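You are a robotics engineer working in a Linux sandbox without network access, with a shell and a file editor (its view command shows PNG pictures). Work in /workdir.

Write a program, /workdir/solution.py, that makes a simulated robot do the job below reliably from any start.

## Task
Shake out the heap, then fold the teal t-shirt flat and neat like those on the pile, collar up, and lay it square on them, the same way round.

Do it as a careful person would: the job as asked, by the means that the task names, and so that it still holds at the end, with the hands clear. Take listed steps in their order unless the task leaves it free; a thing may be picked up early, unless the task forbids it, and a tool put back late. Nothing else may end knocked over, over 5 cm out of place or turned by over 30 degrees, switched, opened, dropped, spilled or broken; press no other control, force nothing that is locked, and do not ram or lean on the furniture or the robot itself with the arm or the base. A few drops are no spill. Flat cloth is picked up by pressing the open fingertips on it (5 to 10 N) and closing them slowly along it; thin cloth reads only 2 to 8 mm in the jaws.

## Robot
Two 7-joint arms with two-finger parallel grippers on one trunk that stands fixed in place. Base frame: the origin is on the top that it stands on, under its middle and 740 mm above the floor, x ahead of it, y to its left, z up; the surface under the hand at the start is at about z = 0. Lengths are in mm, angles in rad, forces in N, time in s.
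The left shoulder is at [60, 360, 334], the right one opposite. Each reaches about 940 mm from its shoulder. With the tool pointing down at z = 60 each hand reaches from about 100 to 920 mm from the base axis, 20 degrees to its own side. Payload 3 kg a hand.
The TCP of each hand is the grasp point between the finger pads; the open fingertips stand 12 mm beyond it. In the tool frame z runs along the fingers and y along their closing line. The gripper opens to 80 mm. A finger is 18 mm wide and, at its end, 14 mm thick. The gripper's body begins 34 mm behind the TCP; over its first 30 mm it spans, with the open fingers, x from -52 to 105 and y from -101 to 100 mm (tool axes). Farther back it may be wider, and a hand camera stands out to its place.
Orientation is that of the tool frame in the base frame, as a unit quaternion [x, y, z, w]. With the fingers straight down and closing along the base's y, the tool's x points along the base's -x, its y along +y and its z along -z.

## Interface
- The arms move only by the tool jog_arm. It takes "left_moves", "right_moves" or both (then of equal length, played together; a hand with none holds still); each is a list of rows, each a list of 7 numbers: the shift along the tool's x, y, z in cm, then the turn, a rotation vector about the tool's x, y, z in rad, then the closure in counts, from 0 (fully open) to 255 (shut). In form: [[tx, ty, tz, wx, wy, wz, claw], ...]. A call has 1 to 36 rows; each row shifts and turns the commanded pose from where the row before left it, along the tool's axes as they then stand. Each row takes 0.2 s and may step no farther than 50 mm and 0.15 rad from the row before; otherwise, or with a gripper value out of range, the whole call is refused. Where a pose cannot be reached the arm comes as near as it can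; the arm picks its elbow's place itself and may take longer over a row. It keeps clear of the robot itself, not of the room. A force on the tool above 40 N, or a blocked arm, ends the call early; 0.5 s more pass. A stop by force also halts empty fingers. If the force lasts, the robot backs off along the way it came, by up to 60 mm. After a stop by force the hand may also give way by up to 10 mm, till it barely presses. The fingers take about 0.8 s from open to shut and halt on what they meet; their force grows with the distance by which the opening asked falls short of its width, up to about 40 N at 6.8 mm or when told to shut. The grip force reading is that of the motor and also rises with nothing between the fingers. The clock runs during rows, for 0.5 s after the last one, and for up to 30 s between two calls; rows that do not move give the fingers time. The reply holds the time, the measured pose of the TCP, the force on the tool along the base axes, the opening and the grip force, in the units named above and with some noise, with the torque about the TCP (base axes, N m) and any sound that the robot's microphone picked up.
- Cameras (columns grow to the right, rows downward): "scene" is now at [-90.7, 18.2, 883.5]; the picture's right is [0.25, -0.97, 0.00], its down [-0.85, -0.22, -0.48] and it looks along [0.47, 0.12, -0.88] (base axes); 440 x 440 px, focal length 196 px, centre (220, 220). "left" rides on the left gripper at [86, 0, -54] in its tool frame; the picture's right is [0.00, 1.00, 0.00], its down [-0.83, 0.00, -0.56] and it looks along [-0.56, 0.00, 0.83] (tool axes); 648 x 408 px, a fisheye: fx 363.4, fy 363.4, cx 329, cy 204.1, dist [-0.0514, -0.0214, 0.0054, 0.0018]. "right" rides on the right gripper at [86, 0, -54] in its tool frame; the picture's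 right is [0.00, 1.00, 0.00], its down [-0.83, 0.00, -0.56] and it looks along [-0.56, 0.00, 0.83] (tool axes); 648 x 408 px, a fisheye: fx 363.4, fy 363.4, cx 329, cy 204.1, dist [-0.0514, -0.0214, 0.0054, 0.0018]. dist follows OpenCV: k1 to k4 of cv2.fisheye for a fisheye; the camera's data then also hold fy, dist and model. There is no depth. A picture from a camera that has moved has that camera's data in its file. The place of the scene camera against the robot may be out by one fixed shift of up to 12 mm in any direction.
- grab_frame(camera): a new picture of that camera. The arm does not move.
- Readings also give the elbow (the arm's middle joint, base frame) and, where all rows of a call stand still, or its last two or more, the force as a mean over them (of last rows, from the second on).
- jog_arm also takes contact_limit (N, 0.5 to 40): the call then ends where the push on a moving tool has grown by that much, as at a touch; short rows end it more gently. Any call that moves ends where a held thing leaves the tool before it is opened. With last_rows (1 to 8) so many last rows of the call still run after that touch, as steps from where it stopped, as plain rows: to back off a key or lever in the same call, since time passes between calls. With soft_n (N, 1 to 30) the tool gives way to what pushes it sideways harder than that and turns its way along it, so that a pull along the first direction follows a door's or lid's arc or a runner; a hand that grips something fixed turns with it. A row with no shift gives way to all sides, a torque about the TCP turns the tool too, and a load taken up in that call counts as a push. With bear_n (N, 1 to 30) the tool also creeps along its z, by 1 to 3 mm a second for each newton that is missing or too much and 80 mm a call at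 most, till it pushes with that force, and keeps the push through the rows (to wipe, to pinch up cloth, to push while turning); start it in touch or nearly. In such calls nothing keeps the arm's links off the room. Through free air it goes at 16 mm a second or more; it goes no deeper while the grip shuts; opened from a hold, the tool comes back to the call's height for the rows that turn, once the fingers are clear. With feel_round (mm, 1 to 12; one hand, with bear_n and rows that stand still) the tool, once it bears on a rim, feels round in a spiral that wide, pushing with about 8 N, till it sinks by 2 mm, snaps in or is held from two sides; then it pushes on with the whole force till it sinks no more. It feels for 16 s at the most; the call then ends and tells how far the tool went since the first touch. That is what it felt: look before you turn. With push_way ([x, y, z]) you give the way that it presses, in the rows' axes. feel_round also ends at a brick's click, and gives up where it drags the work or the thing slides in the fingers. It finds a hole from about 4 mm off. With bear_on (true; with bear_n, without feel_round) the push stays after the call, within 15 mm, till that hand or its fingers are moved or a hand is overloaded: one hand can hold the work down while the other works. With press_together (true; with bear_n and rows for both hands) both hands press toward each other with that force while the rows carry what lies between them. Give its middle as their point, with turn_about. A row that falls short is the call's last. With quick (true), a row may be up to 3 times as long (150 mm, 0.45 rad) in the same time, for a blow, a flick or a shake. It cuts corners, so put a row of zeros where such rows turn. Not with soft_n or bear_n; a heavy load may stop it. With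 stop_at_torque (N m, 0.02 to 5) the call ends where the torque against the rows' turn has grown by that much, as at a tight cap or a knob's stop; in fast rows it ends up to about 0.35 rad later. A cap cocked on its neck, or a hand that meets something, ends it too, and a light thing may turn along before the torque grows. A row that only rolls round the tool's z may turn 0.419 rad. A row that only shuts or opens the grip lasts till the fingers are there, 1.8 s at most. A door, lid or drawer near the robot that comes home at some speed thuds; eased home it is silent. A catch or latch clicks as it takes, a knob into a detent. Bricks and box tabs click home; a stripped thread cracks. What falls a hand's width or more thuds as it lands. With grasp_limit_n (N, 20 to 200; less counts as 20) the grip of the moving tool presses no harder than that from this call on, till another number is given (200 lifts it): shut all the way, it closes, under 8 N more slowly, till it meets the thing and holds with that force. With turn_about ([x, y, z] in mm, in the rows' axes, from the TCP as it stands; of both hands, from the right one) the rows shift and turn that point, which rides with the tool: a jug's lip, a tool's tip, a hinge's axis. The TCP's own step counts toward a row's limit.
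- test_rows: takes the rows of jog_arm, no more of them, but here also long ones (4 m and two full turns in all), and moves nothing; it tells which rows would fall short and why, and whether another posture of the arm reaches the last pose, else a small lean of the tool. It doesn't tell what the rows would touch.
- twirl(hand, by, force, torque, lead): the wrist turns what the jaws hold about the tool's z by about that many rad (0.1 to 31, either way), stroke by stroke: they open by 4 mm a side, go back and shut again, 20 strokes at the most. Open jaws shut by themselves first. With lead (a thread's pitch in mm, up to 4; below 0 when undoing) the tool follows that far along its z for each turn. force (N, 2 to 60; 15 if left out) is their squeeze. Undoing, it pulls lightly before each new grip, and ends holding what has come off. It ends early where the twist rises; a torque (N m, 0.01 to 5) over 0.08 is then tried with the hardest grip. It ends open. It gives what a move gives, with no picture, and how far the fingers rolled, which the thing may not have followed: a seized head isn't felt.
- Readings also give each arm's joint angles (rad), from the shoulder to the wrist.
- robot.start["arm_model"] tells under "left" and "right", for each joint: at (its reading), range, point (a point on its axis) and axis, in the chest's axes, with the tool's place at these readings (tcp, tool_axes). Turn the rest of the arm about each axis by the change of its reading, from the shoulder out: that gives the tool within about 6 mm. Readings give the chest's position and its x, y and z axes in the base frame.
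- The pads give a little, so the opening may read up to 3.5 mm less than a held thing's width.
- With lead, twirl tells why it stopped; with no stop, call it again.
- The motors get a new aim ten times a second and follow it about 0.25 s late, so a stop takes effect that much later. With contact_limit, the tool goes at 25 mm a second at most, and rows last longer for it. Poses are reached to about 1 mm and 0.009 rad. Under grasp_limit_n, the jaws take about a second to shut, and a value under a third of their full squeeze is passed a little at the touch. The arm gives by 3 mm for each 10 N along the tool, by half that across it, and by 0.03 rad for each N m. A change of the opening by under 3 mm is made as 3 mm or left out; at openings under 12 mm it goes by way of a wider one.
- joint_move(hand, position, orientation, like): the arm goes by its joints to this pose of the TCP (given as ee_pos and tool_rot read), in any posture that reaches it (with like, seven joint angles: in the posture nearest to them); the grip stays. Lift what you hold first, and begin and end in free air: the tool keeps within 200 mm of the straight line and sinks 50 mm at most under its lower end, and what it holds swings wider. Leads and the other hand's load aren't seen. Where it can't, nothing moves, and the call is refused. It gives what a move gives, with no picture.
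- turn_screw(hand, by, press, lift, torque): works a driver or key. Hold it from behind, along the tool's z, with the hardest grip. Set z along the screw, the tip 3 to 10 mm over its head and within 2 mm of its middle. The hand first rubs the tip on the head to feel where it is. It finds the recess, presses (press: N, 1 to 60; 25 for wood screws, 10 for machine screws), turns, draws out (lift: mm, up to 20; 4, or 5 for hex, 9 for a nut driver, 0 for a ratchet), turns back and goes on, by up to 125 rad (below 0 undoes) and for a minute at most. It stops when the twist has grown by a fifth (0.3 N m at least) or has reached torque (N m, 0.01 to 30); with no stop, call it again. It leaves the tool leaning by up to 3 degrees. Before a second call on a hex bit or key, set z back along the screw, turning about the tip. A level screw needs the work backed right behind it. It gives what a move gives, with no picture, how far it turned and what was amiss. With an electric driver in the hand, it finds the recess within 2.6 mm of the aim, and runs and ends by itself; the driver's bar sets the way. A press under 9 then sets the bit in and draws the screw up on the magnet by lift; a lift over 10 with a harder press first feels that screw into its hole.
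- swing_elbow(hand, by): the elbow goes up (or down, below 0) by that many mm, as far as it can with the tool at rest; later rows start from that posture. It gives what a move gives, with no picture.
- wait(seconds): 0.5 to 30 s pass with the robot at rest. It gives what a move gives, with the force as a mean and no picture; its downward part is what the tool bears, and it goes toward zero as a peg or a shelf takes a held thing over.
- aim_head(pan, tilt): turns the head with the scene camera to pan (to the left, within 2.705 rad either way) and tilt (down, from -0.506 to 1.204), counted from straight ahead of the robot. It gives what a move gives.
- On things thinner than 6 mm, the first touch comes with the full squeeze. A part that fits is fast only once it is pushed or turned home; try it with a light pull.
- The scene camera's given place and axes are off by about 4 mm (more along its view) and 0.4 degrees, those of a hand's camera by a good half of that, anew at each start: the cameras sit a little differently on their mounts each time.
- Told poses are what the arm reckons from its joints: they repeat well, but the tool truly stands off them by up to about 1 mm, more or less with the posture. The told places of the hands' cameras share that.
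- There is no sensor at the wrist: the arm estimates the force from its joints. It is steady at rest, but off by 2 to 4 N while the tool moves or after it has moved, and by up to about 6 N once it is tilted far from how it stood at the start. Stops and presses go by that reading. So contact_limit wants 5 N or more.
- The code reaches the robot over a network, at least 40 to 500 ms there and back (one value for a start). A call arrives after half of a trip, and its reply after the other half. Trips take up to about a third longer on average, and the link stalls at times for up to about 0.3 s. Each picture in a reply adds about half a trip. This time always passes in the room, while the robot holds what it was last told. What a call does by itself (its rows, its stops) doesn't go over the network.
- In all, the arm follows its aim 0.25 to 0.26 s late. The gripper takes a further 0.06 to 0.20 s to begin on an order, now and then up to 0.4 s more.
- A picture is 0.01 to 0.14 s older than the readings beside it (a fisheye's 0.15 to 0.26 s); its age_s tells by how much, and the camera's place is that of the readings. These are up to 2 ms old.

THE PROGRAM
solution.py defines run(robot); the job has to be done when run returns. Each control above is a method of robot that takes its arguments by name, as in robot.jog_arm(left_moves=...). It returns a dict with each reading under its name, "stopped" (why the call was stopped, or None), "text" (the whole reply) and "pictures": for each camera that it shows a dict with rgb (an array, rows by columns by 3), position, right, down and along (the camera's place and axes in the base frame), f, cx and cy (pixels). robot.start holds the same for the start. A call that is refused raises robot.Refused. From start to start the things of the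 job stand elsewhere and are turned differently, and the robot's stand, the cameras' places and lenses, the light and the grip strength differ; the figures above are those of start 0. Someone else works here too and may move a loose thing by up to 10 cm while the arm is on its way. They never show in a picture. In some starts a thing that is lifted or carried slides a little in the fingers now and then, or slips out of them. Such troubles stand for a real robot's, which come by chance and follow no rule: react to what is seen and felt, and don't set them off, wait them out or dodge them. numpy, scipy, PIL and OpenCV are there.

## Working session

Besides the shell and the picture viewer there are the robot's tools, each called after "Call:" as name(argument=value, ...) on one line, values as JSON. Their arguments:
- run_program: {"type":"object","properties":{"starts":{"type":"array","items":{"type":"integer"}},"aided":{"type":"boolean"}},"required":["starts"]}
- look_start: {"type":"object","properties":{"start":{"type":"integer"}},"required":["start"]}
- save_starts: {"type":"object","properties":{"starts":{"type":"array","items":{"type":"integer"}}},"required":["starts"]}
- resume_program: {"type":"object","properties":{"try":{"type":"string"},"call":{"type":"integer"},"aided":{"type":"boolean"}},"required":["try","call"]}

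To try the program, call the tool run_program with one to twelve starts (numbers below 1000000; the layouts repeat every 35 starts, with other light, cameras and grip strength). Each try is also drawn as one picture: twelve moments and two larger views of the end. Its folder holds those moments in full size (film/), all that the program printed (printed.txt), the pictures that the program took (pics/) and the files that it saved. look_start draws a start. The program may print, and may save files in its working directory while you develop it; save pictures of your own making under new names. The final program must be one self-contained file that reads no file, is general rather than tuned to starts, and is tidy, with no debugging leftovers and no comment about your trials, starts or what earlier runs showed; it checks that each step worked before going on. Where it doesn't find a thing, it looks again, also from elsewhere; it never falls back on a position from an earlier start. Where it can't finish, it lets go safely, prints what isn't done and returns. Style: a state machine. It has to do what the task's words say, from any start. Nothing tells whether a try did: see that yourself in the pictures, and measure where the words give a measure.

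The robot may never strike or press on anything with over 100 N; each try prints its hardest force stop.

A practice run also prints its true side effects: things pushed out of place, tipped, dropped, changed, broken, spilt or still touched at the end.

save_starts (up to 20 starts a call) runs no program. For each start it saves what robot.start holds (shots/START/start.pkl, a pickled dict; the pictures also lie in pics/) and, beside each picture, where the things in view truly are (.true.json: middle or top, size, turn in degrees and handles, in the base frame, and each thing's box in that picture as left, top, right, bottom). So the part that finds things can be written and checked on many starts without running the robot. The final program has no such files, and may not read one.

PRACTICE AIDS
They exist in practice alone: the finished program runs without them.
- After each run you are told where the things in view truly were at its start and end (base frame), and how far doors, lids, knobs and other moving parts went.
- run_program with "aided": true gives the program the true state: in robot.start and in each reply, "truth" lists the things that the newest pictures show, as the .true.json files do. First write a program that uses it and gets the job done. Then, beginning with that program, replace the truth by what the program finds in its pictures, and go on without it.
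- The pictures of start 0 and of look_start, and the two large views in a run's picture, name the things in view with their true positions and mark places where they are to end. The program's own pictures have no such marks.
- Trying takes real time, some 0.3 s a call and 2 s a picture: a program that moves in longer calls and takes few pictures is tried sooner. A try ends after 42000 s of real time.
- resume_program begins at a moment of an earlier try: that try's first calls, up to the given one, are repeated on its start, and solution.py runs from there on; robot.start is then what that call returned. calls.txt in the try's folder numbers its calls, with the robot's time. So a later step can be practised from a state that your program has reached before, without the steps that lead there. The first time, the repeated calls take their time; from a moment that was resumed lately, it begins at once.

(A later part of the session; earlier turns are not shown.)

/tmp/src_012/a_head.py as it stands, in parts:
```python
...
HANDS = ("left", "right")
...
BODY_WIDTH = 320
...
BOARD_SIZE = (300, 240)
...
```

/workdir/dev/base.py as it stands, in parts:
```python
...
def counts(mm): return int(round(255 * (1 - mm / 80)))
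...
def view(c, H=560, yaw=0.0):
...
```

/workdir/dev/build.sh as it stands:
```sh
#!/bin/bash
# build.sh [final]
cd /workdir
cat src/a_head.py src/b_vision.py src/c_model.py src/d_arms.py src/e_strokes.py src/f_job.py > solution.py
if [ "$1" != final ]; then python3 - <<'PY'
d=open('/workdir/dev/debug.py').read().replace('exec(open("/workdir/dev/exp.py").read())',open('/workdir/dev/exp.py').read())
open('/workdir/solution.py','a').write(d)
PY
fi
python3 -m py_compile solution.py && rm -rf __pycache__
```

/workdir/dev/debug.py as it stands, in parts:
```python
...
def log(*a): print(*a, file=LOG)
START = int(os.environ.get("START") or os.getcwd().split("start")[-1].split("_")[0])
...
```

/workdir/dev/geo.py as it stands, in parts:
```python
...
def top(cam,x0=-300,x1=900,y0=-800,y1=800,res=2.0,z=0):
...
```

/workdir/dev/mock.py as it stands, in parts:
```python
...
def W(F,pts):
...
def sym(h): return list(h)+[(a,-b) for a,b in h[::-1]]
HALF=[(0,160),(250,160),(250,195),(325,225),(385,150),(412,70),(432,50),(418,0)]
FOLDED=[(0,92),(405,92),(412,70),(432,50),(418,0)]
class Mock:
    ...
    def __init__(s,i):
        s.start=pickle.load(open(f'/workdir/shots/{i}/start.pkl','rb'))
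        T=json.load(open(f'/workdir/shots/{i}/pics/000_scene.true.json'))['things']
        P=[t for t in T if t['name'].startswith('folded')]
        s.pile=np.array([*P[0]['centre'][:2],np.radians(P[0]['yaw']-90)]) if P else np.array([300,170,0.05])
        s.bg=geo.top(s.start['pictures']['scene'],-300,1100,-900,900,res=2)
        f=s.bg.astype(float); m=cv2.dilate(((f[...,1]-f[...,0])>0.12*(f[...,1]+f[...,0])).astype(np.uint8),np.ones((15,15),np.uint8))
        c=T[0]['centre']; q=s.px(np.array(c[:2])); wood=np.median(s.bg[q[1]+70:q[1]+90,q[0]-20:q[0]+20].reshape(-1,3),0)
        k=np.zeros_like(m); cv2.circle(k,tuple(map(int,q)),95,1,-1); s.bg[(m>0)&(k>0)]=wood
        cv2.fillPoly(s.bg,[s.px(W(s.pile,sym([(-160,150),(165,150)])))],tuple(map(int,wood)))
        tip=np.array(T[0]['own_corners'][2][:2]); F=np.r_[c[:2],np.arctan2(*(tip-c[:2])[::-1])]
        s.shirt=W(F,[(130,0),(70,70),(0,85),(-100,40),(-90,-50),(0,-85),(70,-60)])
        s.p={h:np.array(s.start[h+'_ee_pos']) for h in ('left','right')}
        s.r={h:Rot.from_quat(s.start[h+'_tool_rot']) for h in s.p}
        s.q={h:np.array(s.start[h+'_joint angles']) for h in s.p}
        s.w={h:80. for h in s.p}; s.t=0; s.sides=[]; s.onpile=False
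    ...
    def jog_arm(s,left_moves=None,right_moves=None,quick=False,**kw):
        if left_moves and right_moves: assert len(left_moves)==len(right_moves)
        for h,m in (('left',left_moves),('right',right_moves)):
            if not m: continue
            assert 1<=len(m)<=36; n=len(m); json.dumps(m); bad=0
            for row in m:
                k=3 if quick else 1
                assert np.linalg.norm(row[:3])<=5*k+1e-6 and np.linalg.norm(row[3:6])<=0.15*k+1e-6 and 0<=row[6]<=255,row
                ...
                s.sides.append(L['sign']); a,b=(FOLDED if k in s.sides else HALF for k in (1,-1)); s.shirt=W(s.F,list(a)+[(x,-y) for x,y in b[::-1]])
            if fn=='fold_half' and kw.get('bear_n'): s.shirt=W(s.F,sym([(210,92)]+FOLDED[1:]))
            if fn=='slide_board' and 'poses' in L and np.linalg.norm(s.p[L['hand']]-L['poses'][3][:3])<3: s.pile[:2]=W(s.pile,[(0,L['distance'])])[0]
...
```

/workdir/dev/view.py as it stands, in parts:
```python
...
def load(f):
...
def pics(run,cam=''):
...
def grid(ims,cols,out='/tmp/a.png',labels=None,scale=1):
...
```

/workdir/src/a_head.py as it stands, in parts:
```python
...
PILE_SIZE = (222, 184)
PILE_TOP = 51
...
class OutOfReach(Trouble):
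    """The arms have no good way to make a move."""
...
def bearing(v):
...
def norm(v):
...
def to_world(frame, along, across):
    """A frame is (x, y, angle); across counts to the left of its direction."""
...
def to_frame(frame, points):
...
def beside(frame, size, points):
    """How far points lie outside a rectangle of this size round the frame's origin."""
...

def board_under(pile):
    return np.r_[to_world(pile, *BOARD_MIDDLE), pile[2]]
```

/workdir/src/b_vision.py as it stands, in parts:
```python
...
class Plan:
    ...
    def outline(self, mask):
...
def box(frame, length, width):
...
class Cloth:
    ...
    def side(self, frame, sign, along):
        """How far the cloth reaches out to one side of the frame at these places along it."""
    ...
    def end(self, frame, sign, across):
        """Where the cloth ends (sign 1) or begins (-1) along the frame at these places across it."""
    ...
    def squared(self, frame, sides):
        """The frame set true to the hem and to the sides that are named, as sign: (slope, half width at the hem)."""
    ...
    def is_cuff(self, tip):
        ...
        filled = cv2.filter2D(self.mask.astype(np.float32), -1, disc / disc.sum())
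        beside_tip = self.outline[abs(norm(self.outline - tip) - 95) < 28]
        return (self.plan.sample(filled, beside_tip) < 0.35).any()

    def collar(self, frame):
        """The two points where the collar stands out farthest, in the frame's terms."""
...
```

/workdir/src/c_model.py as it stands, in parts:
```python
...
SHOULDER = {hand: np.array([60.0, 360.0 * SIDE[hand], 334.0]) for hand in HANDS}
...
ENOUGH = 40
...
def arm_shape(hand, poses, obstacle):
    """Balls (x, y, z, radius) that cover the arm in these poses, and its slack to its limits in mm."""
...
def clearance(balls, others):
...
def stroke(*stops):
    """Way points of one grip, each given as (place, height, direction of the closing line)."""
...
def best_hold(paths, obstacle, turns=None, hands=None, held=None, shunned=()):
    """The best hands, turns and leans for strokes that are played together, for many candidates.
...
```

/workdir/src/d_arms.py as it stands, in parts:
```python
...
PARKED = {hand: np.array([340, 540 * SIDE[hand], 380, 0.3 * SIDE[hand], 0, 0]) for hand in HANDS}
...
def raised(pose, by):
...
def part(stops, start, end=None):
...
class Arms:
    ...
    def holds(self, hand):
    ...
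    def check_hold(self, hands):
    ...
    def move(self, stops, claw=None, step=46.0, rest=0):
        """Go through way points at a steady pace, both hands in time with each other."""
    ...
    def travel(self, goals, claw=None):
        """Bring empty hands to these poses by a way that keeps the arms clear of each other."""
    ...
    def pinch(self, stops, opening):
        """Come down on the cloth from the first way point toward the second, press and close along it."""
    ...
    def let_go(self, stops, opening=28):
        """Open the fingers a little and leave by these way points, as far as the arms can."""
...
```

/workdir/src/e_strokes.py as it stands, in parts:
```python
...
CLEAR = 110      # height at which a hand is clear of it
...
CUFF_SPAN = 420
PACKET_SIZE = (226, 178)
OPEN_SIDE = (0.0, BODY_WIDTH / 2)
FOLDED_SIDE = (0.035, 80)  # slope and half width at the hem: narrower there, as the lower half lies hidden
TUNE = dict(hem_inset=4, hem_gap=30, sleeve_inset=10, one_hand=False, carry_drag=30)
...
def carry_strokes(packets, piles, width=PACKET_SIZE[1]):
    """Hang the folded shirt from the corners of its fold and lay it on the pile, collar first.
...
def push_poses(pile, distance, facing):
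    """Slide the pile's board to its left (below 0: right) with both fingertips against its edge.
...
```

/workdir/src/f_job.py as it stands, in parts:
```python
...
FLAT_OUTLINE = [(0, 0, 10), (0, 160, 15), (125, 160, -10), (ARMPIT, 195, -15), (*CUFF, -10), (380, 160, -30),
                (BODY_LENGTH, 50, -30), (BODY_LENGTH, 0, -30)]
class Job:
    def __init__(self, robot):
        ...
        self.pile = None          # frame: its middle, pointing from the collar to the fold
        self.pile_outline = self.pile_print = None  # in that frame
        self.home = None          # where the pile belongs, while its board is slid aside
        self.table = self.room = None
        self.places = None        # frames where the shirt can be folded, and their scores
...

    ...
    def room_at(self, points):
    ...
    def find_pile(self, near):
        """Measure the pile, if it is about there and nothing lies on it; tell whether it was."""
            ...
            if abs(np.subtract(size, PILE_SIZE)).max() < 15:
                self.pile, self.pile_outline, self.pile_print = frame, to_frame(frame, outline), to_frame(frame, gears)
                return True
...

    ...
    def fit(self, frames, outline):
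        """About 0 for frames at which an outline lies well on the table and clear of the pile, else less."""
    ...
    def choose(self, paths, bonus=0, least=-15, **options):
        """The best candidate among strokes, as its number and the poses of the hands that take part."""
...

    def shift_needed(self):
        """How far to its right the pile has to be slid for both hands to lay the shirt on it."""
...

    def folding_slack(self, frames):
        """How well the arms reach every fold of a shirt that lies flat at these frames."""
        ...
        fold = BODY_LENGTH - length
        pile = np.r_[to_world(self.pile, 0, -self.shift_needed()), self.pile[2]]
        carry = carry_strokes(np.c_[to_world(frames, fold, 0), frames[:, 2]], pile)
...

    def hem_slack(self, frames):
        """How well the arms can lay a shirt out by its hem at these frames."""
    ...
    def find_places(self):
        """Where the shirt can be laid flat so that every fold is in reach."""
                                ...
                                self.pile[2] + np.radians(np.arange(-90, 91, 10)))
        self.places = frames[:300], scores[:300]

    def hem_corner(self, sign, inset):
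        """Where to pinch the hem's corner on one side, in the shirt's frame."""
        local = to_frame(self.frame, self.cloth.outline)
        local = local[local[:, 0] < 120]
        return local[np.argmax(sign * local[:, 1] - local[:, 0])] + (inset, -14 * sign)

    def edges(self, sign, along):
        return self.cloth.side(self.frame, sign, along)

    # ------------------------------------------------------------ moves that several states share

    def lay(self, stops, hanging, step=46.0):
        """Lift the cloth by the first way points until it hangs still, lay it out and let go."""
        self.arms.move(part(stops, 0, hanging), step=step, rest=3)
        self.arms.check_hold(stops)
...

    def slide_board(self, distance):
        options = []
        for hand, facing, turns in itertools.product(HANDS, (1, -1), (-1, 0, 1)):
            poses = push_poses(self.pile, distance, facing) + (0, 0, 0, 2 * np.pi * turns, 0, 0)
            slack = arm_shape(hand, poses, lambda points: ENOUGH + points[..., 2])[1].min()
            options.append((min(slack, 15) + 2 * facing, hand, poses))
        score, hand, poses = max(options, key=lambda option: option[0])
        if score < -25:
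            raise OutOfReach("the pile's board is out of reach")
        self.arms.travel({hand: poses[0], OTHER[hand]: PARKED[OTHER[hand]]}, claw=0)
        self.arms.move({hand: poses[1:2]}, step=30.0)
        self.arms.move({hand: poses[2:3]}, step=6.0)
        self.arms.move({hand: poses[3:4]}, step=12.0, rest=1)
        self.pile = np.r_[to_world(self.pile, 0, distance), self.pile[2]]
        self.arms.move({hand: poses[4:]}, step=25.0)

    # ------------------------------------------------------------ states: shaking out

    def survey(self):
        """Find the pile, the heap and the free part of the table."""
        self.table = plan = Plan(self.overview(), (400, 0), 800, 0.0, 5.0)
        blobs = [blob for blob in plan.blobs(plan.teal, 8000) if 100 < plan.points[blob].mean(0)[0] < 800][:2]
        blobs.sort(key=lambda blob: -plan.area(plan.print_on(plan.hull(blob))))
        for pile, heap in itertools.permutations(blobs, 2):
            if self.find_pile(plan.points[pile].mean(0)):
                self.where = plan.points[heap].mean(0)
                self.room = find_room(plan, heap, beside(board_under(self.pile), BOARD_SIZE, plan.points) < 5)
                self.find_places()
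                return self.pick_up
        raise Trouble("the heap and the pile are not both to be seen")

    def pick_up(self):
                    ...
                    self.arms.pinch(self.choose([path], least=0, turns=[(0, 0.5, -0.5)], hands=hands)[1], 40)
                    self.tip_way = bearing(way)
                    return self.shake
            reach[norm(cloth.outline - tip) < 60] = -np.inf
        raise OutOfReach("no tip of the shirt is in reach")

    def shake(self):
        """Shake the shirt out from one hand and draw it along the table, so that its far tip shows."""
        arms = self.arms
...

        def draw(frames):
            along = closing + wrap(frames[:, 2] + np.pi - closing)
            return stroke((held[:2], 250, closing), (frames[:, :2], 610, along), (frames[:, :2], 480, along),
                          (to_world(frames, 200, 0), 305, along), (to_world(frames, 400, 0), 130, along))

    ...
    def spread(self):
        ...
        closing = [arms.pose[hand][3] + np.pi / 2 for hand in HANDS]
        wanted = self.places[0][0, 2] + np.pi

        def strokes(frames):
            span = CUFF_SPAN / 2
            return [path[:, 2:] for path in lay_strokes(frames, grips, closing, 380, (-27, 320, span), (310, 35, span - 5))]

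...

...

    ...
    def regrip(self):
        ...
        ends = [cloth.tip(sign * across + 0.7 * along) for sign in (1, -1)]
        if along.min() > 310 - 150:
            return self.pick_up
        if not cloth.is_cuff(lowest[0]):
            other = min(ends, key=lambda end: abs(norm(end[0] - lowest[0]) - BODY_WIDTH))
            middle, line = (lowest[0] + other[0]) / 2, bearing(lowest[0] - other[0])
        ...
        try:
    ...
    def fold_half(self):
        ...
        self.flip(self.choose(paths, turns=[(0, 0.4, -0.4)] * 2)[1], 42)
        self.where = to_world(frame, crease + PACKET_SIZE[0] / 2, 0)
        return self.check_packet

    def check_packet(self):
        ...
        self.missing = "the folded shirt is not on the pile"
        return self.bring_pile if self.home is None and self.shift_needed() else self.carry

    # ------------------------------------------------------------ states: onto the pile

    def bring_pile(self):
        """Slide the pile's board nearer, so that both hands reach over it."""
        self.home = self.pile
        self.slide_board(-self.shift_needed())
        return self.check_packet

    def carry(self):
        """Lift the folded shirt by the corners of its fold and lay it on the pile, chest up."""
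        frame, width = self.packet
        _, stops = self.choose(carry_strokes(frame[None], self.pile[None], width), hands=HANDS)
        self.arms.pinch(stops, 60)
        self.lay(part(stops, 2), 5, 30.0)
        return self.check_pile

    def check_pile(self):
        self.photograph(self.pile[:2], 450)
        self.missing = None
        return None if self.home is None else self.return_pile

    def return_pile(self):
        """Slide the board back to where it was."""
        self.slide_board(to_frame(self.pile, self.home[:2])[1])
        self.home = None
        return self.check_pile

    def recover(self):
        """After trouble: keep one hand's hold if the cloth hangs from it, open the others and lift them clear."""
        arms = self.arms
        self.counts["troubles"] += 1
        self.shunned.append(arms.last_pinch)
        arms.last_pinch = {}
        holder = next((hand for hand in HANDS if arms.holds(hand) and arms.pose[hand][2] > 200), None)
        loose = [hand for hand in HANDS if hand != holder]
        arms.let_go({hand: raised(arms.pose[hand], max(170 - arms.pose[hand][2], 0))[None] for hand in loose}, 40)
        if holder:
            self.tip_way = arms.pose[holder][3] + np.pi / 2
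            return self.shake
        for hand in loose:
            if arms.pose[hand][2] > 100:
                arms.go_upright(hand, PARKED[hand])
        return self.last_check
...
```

View /tmp/a.png

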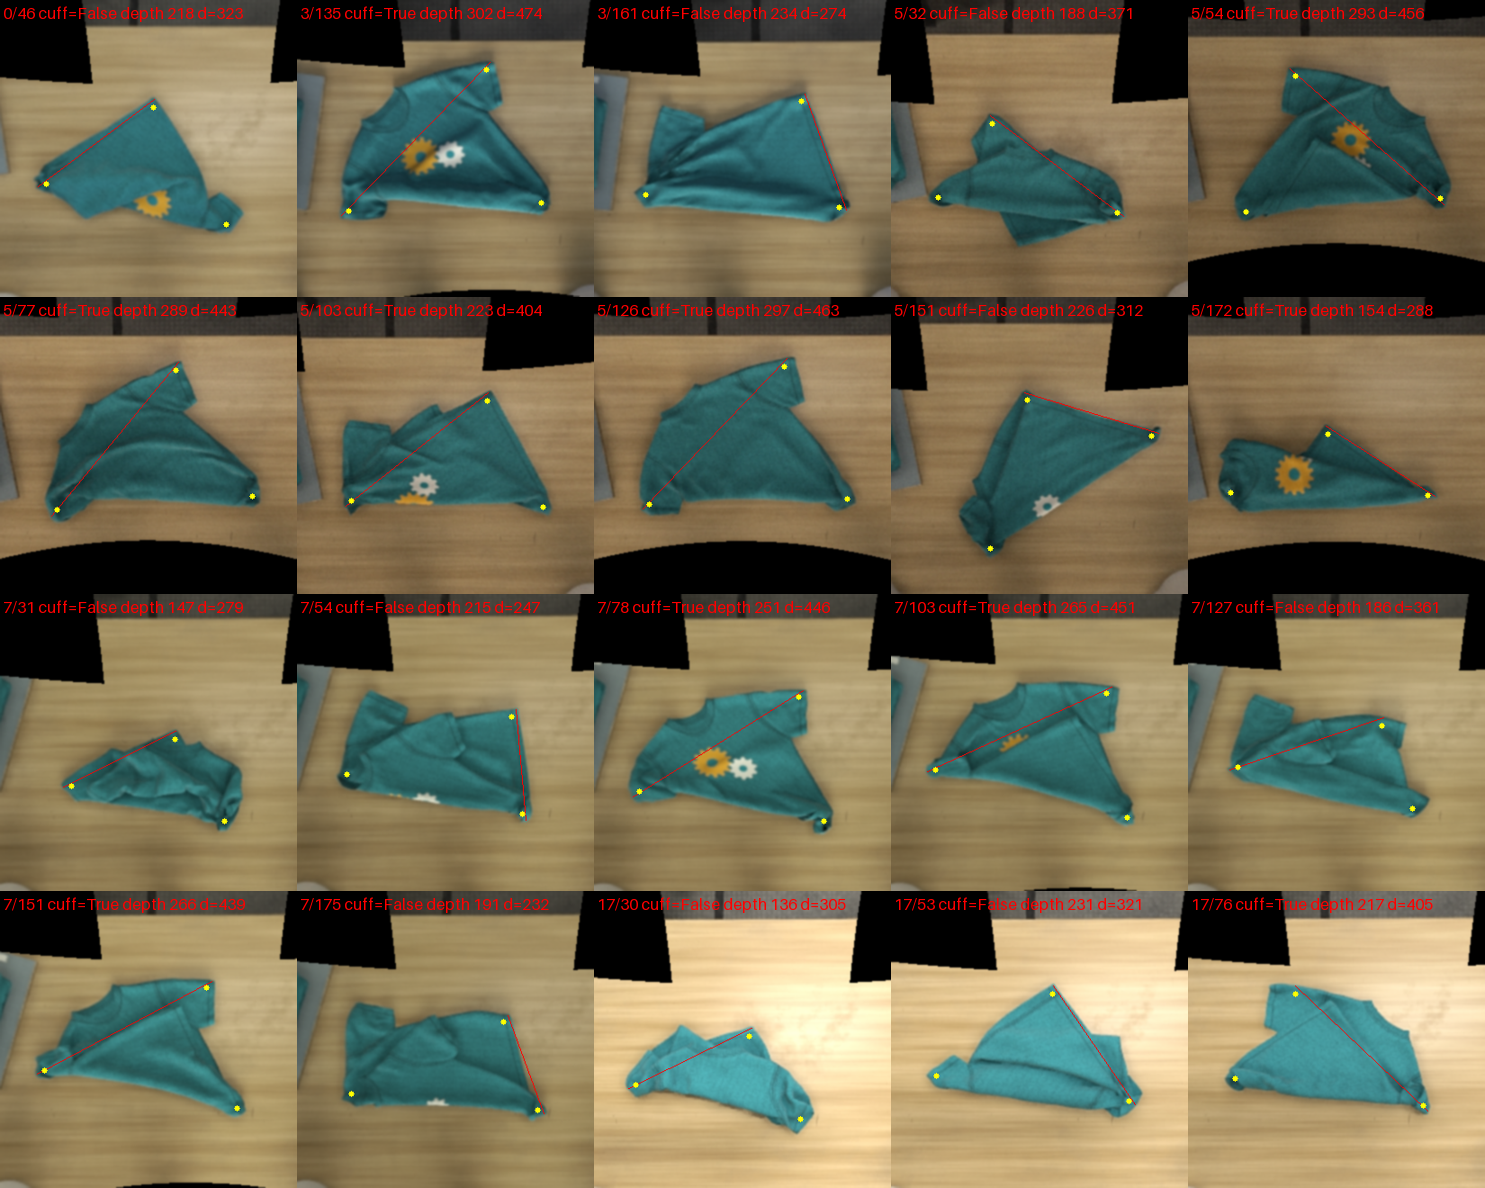

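```bash
cd /workdir && python3 - <<'E'
def sub(p,a,b):
    s=open(p).read(); assert a in s,(p,a); open(p,'w').write(s.replace(a,b))
sub('src/b_vision.py','- 95) < 28]','- 92) < 20]')
sub('src/f_job.py','abs(norm(end[0] - lowest[0]) - BODY_WIDTH))','abs(norm(end[0] - lowest[0]) - 0.86 * BODY_WIDTH))')
sub('src/f_job.py','if along.min() > 310 - 150:','if along.min() > 135:')
sub('dev/mock.py','FOLDED=[(0,92),(405,92)','FOLDED=[(0,80),(405,94)')
sub('dev/mock.py','sym([(210,92)]','sym([(206,88)]')
E
cat > dev/tight.py <<'E'
import sys,os; sys.path.insert(0,'/workdir/dev')
from mock import Mock,W,sym,HALF
from view import grid,cv2
from armdata import *
import geo
np.set_printoptions(precision=2,suppress=True,linewidth=200)
ims=[];lab=[]
for i in map(int,sys.argv[2:]):
    m=Mock(i); job=Job(m); TUNE['one_hand']=False; job.survey(); home=job.pile.copy()
    ds=np.arange(0,260,10); room=[job.room_at(box(board_under(np.r_[to_world(home,0,d),home[2]]),*BOARD_SIZE)).min() for d in ds]
    dmax=ds[max([k for k in range(len(ds)) if room[k]>=min(room[0],5)-8])]
    for one,d in ((False,0),(True,0),(False,dmax),(True,dmax)):
        TUNE['one_hand']=one; job.pile=np.r_[to_world(home,0,d),home[2]]; job.find_places()
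        F,S=job.places; f=F[:1]
        print(i,one,d,'shift',job.shift_needed(),'place',f[0].round(2),'score %.0f fit %.0f hem %.0f fold %.0f'%(S[0],job.fit(f,FLAT_OUTLINE)[0],job.hem_slack(f)[0],job.folding_slack(f)[0]),flush=True)
        im=geo.top(m.start['pictures']['scene'],-200,900,-700,800,res=5).copy()
        px=lambda p:np.stack([(800-p[...,1])/5,(900-p[...,0])/5],-1).round().astype(np.int32)
        cv2.polylines(im,[px(W(f[0],sym(HALF)))],True,(255,0,0),1)
        cv2.polylines(im,[px(job.table.outline(job.room>0))],True,(0,0,255),1)
        cv2.polylines(im,[px(box(board_under(job.pile),*BOARD_SIZE))],True,(255,255,0),1)
        ims.append(im); lab.append(f'{i} one={one} d={d} {S[0]:.0f}')
grid(ims,4,out=sys.argv[1],labels=lab)
E
(python3 dev/tight.py /tmp/t1.png 1 2 11 30 > /tmp/t1.txt 2>&1 &  python3 dev/tight.py /tmp/t2.png 21 26 27 0 > /tmp/t2.txt 2>&1; wait); cat /tmp/t1.txt /tmp/t2.txt; python3 -c "
from PIL import Image
a,b=Image.open('/tmp/t1.png'),Image.open('/tmp/t2.png'); c=Image.new('RGB',(a.width,a.height+b.height)); c.paste(a); c.paste(b,(0,a.height)); c.save('/tmp/a.png')"
```

```text
1 False 0 shift 0 place [122.31 -16.93  -0.68] score -55 fit -9 hem -41 fold -46
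1 True 0 shift 0 place [120.99 -10.56  -0.69] score -48 fit -11 hem -34 fold -37
1 False 170 shift 80 place [192.03  39.62  -0.46] score 1 fit -2 hem 6 fold 3
1 True 170 shift 80 place [186.73  31.19  -0.41] score 8 fit -2 hem 11 fold 11
2 False 0 shift 0 place [124.29  20.3   -0.77] score -61 fit -13 hem -48 fold -42
2 True 0 shift 0 place [97.56 20.07 -0.65] score -48 fit -17 hem -25 fold -31
2 False 110 shift 100 place [269.27 202.43  -1.1 ] score -24 fit -3 hem -21 fold -19
2 True 110 shift 100 place [408.13 167.67  -2.  ] score -23 fit -10 hem 2 fold -13
11 False 0 shift 120 place [ 86.25 -50.6   -0.54] score -98 fit -27 hem -70 fold -71
11 True 0 shift 120 place [ 78.46 -32.52  -0.64] score -97 fit -33 hem -46 fold -64
11 False 110 shift 220 place [100.26 -23.23  -0.63] score -71 fit -13 hem -40 fold -58
11 True 110 shift 220 place [106.17   9.22  -0.77] score -56 fit -13 hem -38 fold -43
30 False 0 shift 60 place [217.56  20.07  -0.16] score -24 fit -1 hem 25 fold -22
30 True 0 shift 60 place [194.46  79.04  -0.33] score -22 fit -0 hem -7 fold -21
30 False 70 shift 140 place [217.56  20.07  -0.16] score -21 fit -1 hem 25 fold -20
30 True 70 shift 140 place [205.15  86.96  -0.38] score -19 fit -0 hem 4 fold -18
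21 False 0 shift 0 place [150.04  36.19  -0.6 ] score -30 fit -8 hem -22 fold -22
21 True 0 shift 0 place [352.97 129.56  -1.94] score -30 fit -7 hem -17 fold -23
21 False 40 shift 0 place [159.57  17.96  -0.43] score -15 fit -8 hem -6 fold -7
21 True 40 shift 0 place [159.57  17.96  -0.43] score -14 fit -8 hem -6 fold -6
26 False 0 shift 0 place [464.13  73.57  -2.18] score -30 fit -10 hem 12 fold -20
26 True 0 shift 0 place [452.22  80.22  -2.15] score -18 fit -11 hem 10 fold -7
26 False 0 shift 0 place [464.13  73.57  -2.18] score -30 fit -10 hem 12 fold -20
26 True 0 shift 0 place [452.22  80.22  -2.15] score -18 fit -11 hem 10 fold -7
27 False 0 shift 0 place [148.57  31.03  -0.61] score -33 fit -9 hem -20 fold -24
27 True 0 shift 0 place [346.69 123.88  -1.94] score -30 fit -7 hem -19 fold -22
27 False 50 shift 0 place [169.15  36.64  -0.46] score -15 fit -11 hem 9 fold -4
27 True 50 shift 0 place [173.35  29.32  -0.44] score -12 fit -15 hem 8 fold 3
0 False 0 shift 300 place [190.57  33.46  -0.43] score 1 fit -2 hem 12 fold 3
0 True 0 shift 300 place [198.28  31.8   -0.38] score 11 fit -2 hem 13 fold 18
0 False 130 shift 340 place [234.01  52.09  -0.23] score 11 fit -2 hem 17 fold 13
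0 True 130 shift 340 place [238.05 -12.99   0.09] score 32 fit -2 hem 35 fold 34
```

View /tmp/a.png

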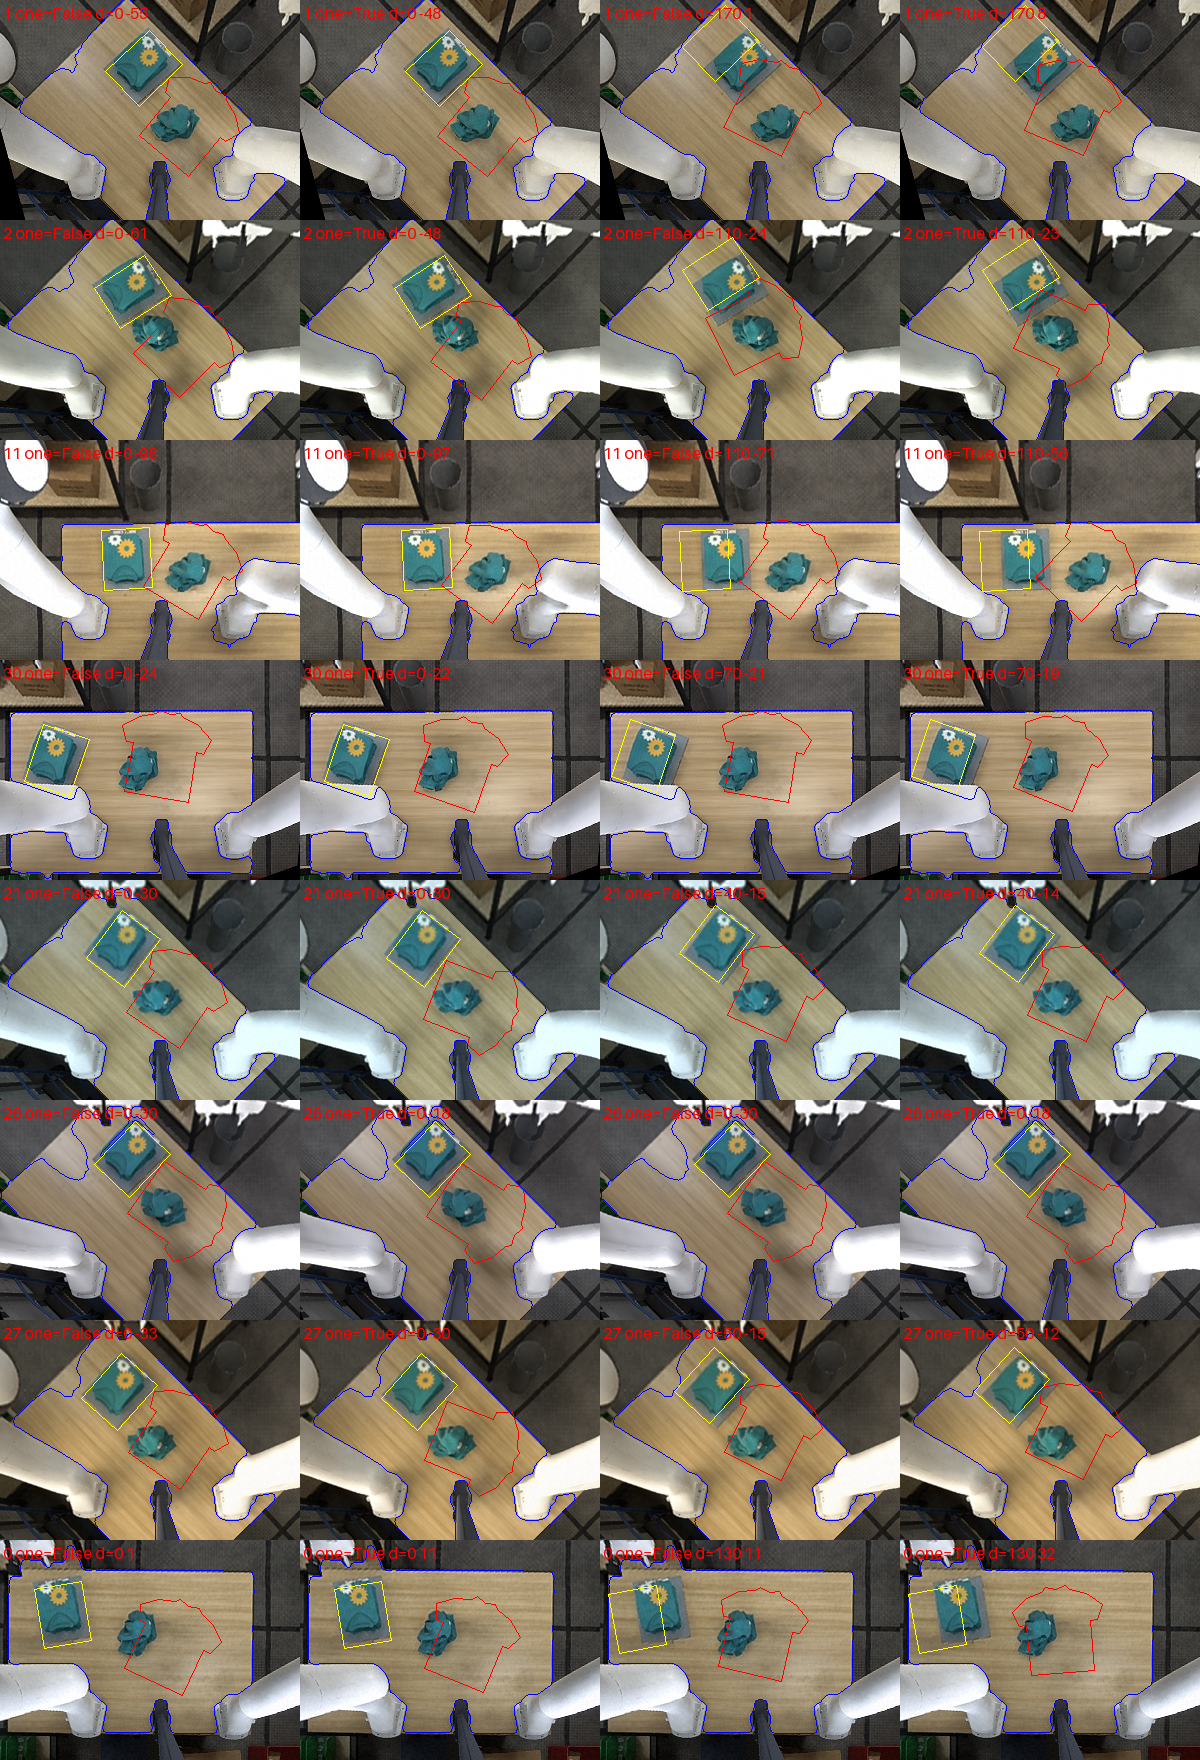

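```bash
cd /workdir && cat > /tmp/sh.py <<'E'
import sys,os,json; sys.path.insert(0,'/workdir/dev')
from armdata import *
np.set_printoptions(precision=2,suppress=True,linewidth=200)
shifts=np.arange(0,380,30)
print(shifts)
for i in range(35):
    T=json.load(open(f'/workdir/shots/{i}/pics/000_scene.true.json'))['things']
    P=[t for t in T if t['name'].startswith('folded')]
    pile=np.array([*P[0]['centre'][:2],np.radians(P[0]['yaw']-90)]) if P else np.array([300,170,0.05])
    piles=np.c_[to_world(pile,0*shifts,-shifts),pile[2]+0*shifts]
    paths=[p[:,6:] for p in carry_strokes(piles,piles)]
    sc,poses=best_hold(paths,lambda p:2*p[...,2],hands=HANDS)
    print(i,pile,sc.round().astype(int))
    if i in (0,30):
        for k in (3,5,7):
            S={h:arm_shape(h,poses[h][k],lambda p:2*p[...,2]) for h in HANDS}
            print('   ',shifts[k],[(poses[h][k][0,3:5],S[h][1].round()) for h in HANDS],clearance(S['left'][0],S['right'][0]).round())
E
python3 /tmp/sh.py
```

```text
[  0  30  60  90 120 150 180 210 240 270 300 330 360]
0 [520.   489.     0.17] [-299 -260 -223 -187 -152 -119  -87  -61  -33   -5   18   33   33]
    90 [(array([-1.4,  0. ]), array([67., 66., 66., 65., 65., 66., 66.])), (array([4.89, 0.4 ]), array([ -31.,  -31.,  -55., -116., -150., -178., -173.]))] [5. 5. 5. 5. 5. 5. 5.]
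    150 [(array([-1.4,  0. ]), array([67., 66., 66., 65., 65., 66., 66.])), (array([-1.4,  0.4]), array([ -73.,  -73.,  -50.,  -45.,  -81., -110., -106.]))] [5. 5. 5. 5. 5. 5. 5.]
    210 [(array([-1.4,  0. ]), array([67., 66., 66., 65., 65., 66., 66.])), (array([ 1.75, -0.35]), array([ 57.,  56.,  55.,  11., -26., -56., -53.]))] [55. 53. 30. 17. 16. 15. 17.]
1 [560.   90.   -0.8] [30 30 31 32 32 32 32 32 34 27 25  2  7]
2 [542.   146.    -0.99] [ 26  28  29  29  29  23  24   9   0  -6 -24 -20 -27]
3 [458.   379.    -0.12] [30 32 32 32 30 24 27 32 32 33 35 35 35]
4 [512.   204.     0.35] [33 33 33 33 33 33 33 33 33 33 33 32 32]
5 [435.   383.     0.23] [-53 -17  12  14  15  17  28  33  33  33  33  33  33]
6 [432.   235.    -0.16] [22 21 25 31 34 34 35 35 35 35 35 35 27]
7 [508.   458.    -0.26] [-82 -28  14  30  30  30  32  32  32  35  35  35  35]
8 [384.   358.    -0.14] [ -3  10   2 -10 -18 -14  -4   2   7  15  31  35  35]
9 [448.   287.    -0.17] [32 32 28 27 30 35 34 35 35 35 35 35 35]
10 [448.   275.    -0.12] [32 28 27 31 32 32 35 35 35 35 35 35 32]
11 [300.   170.     0.05] [-18  -2  12  18  29  37  31  21  17  13  -5 -18 -16]
12 [418.  462.    0.4] [-215 -184 -155 -127 -101  -77  -54  -34  -17   -1   14   25   33]
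13 [370.   406.     0.07] [ -1   4  -9 -22 -22 -12  -7  -4   8  20  33  33  35]
14 [527. 481.   0.] [-232 -186 -142  -98  -56  -21   20   33   33   33   33   33   33]
15 [428.   483.     0.19] [-185 -144 -104  -71  -34    3   14   16   22   30   33   33   33]
16 [501.   433.    -0.07] [-101  -53  -14   30   32   32   33   33   33   33   33   33   33]
17 [547.   508.     0.07] [-324 -281 -240 -199 -159 -121  -84  -53  -19   13   33   33   33]
18 [435.  348.    0.1] [14  9 11 17 22 22 26 33 33 33 33 33 33]
19 [474.   510.     0.05] [-231 -185 -140  -96  -54  -18   22   33   33   33   33   33   33]
20 [545.   165.     0.07] [33 33 33 33 33 33 33 33 33 33 33 33 33]
21 [555.   192.    -0.65] [30 30 30 32 32 32 32 32 35 35 35 35 34]
22 [415.   493.     0.09] [-149 -102  -57  -20   19   13    5    7   12   19   24   24   31]
23 [475.   467.     0.24] [-234 -198 -162 -129  -97  -70  -42  -15   11   32   33   33   33]
24 [398.   372.    -0.16] [  1  11  17   4  -8 -12  -6   5   6  12  25  34  34]
25 [505.   521.     0.12] [-311 -269 -228 -187 -148 -110  -80  -44  -10   20   33   33   33]
26 [603.   148.    -0.77] [30 30 30 30 32 32 32 32 32 33 35 29 33]
27 [539.   212.    -0.73] [29 30 30 30 30 32 32 25 12 14  3  1  7]
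28 [502.   412.     0.23] [-178 -143 -111  -80  -55  -27   -1   22   33   33   33   33   33]
29 [418.   494.    -0.09] [-92 -40   0  12  19  26  14   3  -7  -3   0   8  18]
30 [395.   525.    -0.33] [-56 -20 -17 -28 -41 -50 -64 -58 -37 -22 -41 -59 -47]
    90 [(array([-1.9 , -0.35]), array([63., 63., 59., 56., 55., 56., 57.])), (array([ 1.24, -0.35]), array([ -2., -15.,  48.,  63.,  62.,  62.,  63.]))] [-10. -18.  45.  57.  56.  58.  62.]
    150 [(array([1.24, 0.4 ]), array([61., 62., 57., 53., 53., 53., 55.])), (array([ 4.38, -0.17]), array([-19., -35.,  52.,  63.,  56.,  50.,  47.]))] [-39. -38. -35. -38. -38. -35. -32.]
    210 [(array([-1.9,  0. ]), array([ 24., -21.,   1.,  64.,  63.,  64.,  65.])), (array([ 1.24, -0.35]), array([-31., -49.,  64.,  59.,  58.,  58.,  60.]))] [-34. -52.   3.  14.  16.  18.  18.]
31 [444.   311.    -0.26] [30 32 32 29 19 21 25 30 30 34 35 35 35]
32 [386.   377.     0.12] [  2 -10 -18 -12  -8  -2   9  21  28  29  35  35  35]
33 [430.   392.    -0.14] [26 30 30 28 15  6  5  9 16 25 35 35 35]
34 [443.   372.     0.42] [-109  -84  -60  -39  -22   -4   12   24   33   33   33   33   33]
```

```bash
cd /workdir && python3 - <<'E'
def sub(p,a,b):
    s=open(p).read(); assert a in s,(p,a); open(p,'w').write(s.replace(a,b))
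def between(p,a,b,new):
    s=open(p).read(); i=s.index(a); j=s.index(b,i) if b else len(s); open(p,'w').write(s[:i]+new+s[j:])
p='src/f_job.py'
sub(p,'''        self.pile_outline = self.pile_print = None  # in that frame
        self.home = None          # where the pile belongs, while its board is slid aside
''','''        self.pile_print = None    # the middle of the print, in that frame
        self.home = None          # where the pile belongs, while its board is slid aside
        self.aside = 0            # how far the board is still to be slid to make room
''')
sub(p,"self.pile, self.pile_outline, self.pile_print = frame, to_frame(frame, outline), to_frame(frame, gears)","self.pile, self.pile_print = frame, to_frame(frame, gears)")
between(p,'    def shift_needed','    def folding_slack','''    def shift_needed(self, packet=None):
        """How far to its right the pile has to be slid for both hands to lay the shirt on it."""
        shifts = np.r_[0, np.arange(40, 360, 20)]
        piles = slid(self.pile, -shifts)
        paths = [path[:, 6:] for path in carry_strokes(piles, piles)]
        scores, _ = best_hold(paths, lambda points: 2 * points[..., 2], hands=HANDS)
        if packet is not None:
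            gaps = np.minimum.accumulate([beside(board_under(pile), BOARD_SIZE, packet).min() for pile in piles])
            scores[1:][gaps[1:] < 8] = -np.inf
        return shifts[np.argmax(np.minimum(scores, 18) - 0.04 * shifts - 6 * (shifts > 0))]

''')
sub(p,"pile = np.r_[to_world(self.pile, 0, -self.shift_needed()), self.pile[2]]","pile = slid(self.pile, -self.shift_needed())")
sub(p,'''        self.places = frames[:300], scores[:300]
''','''        self.places = frames[:300], scores[:300]
        return scores[0]

    def room_wanted(self):
        """How far to its left the board should be slid first, where the table is too tight for folding."""
        pile, shift = self.pile, 0
        score = self.find_places()
        while shift < 200 and self.room_at(box(slid(pile, shift + 10), *PILE_SIZE)).min() > -15:
            shift += 10
        if score > -8 or shift < 40:
            return 0
        places, self.pile = self.places, slid(pile, shift)
        gain = self.find_places() - score
        self.places, self.pile = places, pile
        return shift if gain > 8 else 0
''')
between(p,'    def slide_board','    # ------------------------------------------------------------ states: shaking','''    def slide_board(self, distance):
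        """Push the pile's board to its left (below 0: right) with a free hand."""
        arms, options = self.arms, []
        free = [hand for hand in HANDS if not arms.holds(hand)]
        for hand, facing, turns in itertools.product(free, (1, -1), (-1, 0, 1)):
            poses = push_poses(self.pile, distance, facing) + (0, 0, 0, 2 * np.pi * turns, 0, 0)
            slack = arm_shape(hand, poses, lambda points: ENOUGH + points[..., 2])[1].min()
            options.append((min(slack, 15) + 2 * facing, hand, poses))
        score, hand, poses = max(options, key=lambda option: option[0])
        if score < -40:
            raise OutOfReach("the pile's board is out of reach")
        arms.travel({h: poses[0] if h == hand else PARKED[h] for h in free}, claw=0)
        arms.move({hand: poses[1:2]}, step=30.0)
        arms.move({hand: poses[2:3]}, step=6.0)
        if self.home is None:
            self.home = self.pile
        arms.move({hand: poses[3:4]}, step=12.0, rest=1)
        self.pile = slid(self.pile, distance)
        arms.move({hand: poses[4:]}, step=25.0)

    def hold_high(self, hand, place):
        """Let the shirt hang free from one hand, as near above a place as the arm likes."""
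        held = self.arms.pose[hand]
        places = place + np.array(list(itertools.product((0, 60, -60), repeat=2)))
        closing = held[3] + np.pi / 2 + bearing(places - SHOULDER[hand][:2]) - bearing(held[:2] - SHOULDER[hand][:2])
        path = stroke((held[:2], held[2] + 200, held[3] + np.pi / 2), (held[:2], 520, held[3] + np.pi / 2), (places, 560, closing))
        self.arms.move(self.choose([path], -0.1 * norm(places - place), -60, hands=[hand], held=self.arms.pose)[1])
        self.arms.check_hold([hand])

''')
sub(p,'''                self.find_places()
                return self.pick_up
''','''                self.aside = self.room_wanted()
                return self.pick_up
''')
sub(p,'''                    self.tip_way = bearing(way)
                    return self.shake
''','''                    self.tip_way = bearing(way)
                    return self.make_room if self.aside else self.shake
''')
sub(p,'''    def shake(self):
''','''    def make_room(self):
        """Hold the shirt up with one hand and slide the pile's board out of the way with the other."""
        arms = self.arms
        hand = next(hand for hand in HANDS if arms.holds(hand))
        yaw, distance, self.aside = arms.pose[hand][3], self.aside, 0
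        self.hold_high(hand, to_world(self.pile, 0, -460))
        self.tip_way += arms.pose[hand][3] - yaw
        self.slide_board(distance)
        self.find_pile(self.pile[:2])
        self.find_places()
        return self.shake

    def shake(self):
''')
sub(p,"stroke((held[:2], 250, closing), (frames[:, :2], 610","stroke((held[:2], max(held[2], 250), closing), (frames[:, :2], 610")
sub(p,'''        wanted = self.places[0][0, 2] + np.pi

        def strokes(frames):
            span = CUFF_SPAN / 2
''','''        wanted = self.places[0][0, 2] + np.pi
        span = min(1.2 * norm(arms.pose["left"][:3] - arms.pose["right"][:3]), CUFF_SPAN) / 2

        def strokes(frames):
''')
sub(p,'''        return self.bring_pile if self.home is None and self.shift_needed() else self.carry
''','''        return self.bring_pile if self.counts["pushes"] < 2 and self.shift_needed(cloth.outline) else self.carry
''')
sub(p,'''        self.where = to_world(frame, crease + PACKET_SIZE[0] / 2, 0)
''','''        self.where, self.counts["pushes"] = to_world(frame, crease + PACKET_SIZE[0] / 2, 0), 0
''')
between(p,'    def bring_pile','    def recover','''    def bring_pile(self):
        """Slide the pile's board nearer, so that both hands reach over it."""
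        self.counts["pushes"] += 1
        self.slide_board(-self.shift_needed(self.cloth.outline))
        return self.check_packet

    def carry(self):
        """Lift the folded shirt by the corners of its fold and lay it on the pile, chest up."""
        frame, width = self.packet
        _, stops = self.choose(carry_strokes(frame[None], self.pile[None], width), least=-30, hands=HANDS)
        self.arms.pinch(stops, 60)
        self.last_check = self.check_pile
        self.lay(part(stops, 2), 5, 30.0)
        self.counts["carries"] += 1
        return self.check_pile

    def fault_on_pile(self):
        """What is wrong with the shirt on the pile, or None."""
        sight = self.look_at_pile(self.pile[:2], PILE_TOP + 23)
        if sight is None:
            return "the shirt does not lie chest up on the pile"
        outline, gears = (to_frame(self.pile, points) for points in sight)
        if (abs(outline).max(0) > np.divide(PILE_SIZE, 2) + 19).any():
            return "the shirt sticks out over the pile's edge"
        if abs(gears - self.pile_print).max() > 25:
            return "the shirt does not lie square on the pile"
        return None

    def check_pile(self):
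        """See that the shirt has left the table and lies square on the pile, with nothing sticking out."""
        self.last_check = self.check_pile
        self.missing = self.fault_on_pile()
        if self.missing and self.counts["carries"] < 3:
            return self.take_off
        return self.return_pile

    def take_off(self):
        """Take the shirt off the pile and drop it on the table, to begin anew."""
        grip = to_world(self.pile, 40, 0)[None]
        path = stroke((grip, PILE_TOP + CLEAR, self.pile[2]), (grip, PILE_TOP + 42, self.pile[2]))
        _, stops = self.choose([path], turns=[(0, np.pi / 2)])
        self.arms.pinch(stops, 50)
        (hand,) = stops
        self.hold_high(hand, to_world(self.places[0][0], 200, 0))
        self.where, self.missing = self.arms.pose[hand][:2], "the shirt is not folded"
        self.arms.move({hand: raised(self.arms.pose[hand], -440)[None]})
        self.arms.let_go({hand: raised(self.arms.pose[hand], 150)[None]}, 60)
        self.last_check = self.pick_up
        return self.pick_up

    def return_pile(self):
        """Slide the board back to where it was, and take the hands away."""
        self.last_check = self.return_pile
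        if self.home is not None:
            self.slide_board(to_frame(self.pile, self.home[:2])[1])
            self.home = None
        self.arms.travel(PARKED, claw=0)
        return None

''')
p='src/a_head.py'
sub(p,'''def board_under(pile):''','''def slid(frame, distance):
    """The frame moved to its left, by one distance or by each of many."""
    return np.insert(to_world(frame, 0, distance), 2, frame[2], -1)


def board_under(pile):''')

# mock: use a real overview where one exists
p='dev/mock.py'
sub(p,"""        s.bg=geo.top(s.start['pictures']['scene'],-300,1100,-900,900,res=2)""","""        import glob,view
        ov=[f for r in sorted(glob.glob(f'/workdir/runs/*_start{i}'))[::-1] for f in view.pics(r,'scene')[1:2] if abs(view.load(f)['right'][0])<0.02]
        if ov: s.start['pictures']['scene']=view.load(ov[0])
        s.bg=geo.top(s.start['pictures']['scene'],-300,1100,-900,900,res=2)""")
sub(p,"np.array([300,170,0.05])","np.array([312,175,0.0])")
E
cat > dev/exp.py <<'E'
ORDER = [0, 3, 4, 5, 7, 9, 10, 12, 14, 15, 16, 17]
K = ORDER.index(START % 35) if START % 35 in ORDER else 1
TUNE.update(one_hand=K % 2 == 1, sleeve_inset=(10, 2)[K // 2 % 2])
log(TUNE)
_look = Job.look
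def look(s, *a, **k):
    c = _look(s, *a, **k)
    if s.folded and s.frame is not None:
        f = c.squared(s.frame, {g: OPEN_SIDE for g in (1, -1) if g not in s.folded} or {1: FOLDED_SIDE, -1: FOLDED_SIDE}) if s.last_check == s.check_sides else s.frame
        log("   sides", s.folded, [c.side(f, g, (30, 120, 210, 300, 380)).round().astype(int).tolist() for g in (1, -1)], "collar", c.collar(f).round().astype(int).tolist())
    return c
Job.look = look
_lap = Job.look_at_pile
def look_at_pile(s, near, top):
    r = _lap(s, near, top)
    if r and top > PILE_TOP:
        o, g = (to_frame(s.pile, p) for p in r); log("   onpile", o.min(0).round(), o.max(0).round(), "print", (g - s.pile_print).round())
    return r
Job.look_at_pile = look_at_pile
def take_off(s):
    log("   would take off:", s.missing); print("FAULT", s.missing); return s.return_pile
Job.take_off = take_off
def stop(job, state, history): return job.arms.reading["time"] > 400 and state.__name__ in ("pick_up", "turn_over", "regrip", "assess") or job.counts["troubles"] > 2
E
dev/build.sh && (python3 dev/mock.py 0 4 1 21 30 > /tmp/m1.txt 2>&1 & python3 dev/mock.py 3 12 2 26 27 > /tmp/m2.txt 2>&1; wait); cat /tmp/m1.txt /tmp/m2.txt | cut -c1-600
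```

```text
0: Traceback (most recent call last):
  File "/workdir/dev/mock.py", line 90, in <module>
    runpy.run_path('/workdir/solution.py')['run'](Mock(int(i)%35))
    ~~~~~~~~~~~~~~~~~~~~~~~~~~~~~~~~~~~~~~~~~~~~~^^^^^^^^^^^^^^^^^
  File "/workdir/solution.py", line 1379, in run
    log("   pile", job.pile, "frame", job.frame, "creases", {k: round(float(v)) for k, v in job.creases.items()}, job.packet and np.round(job.packet[1:]))
                                                                                            ^^^^^^^^^^^
AttributeError: 'Job' object has no attribute 'creases'
3: Traceback (most recent call last):
  File "/workdir/dev/mock.py", line 90, in <module>
    runpy.run_path('/workdir/solution.py')['run'](Mock(int(i)%35))
    ~~~~~~~~~~~~~~~~~~~~~~~~~~~~~~~~~~~~~~~~~~~~~^^^^^^^^^^^^^^^^^
  File "/workdir/solution.py", line 1379, in run
    log("   pile", job.pile, "frame", job.frame, "creases", {k: round(float(v)) for k, v in job.creases.items()}, job.packet and np.round(job.packet[1:]))
                                                                                            ^^^^^^^^^^^
AttributeError: 'Job' object has no attribute 'creases'
```

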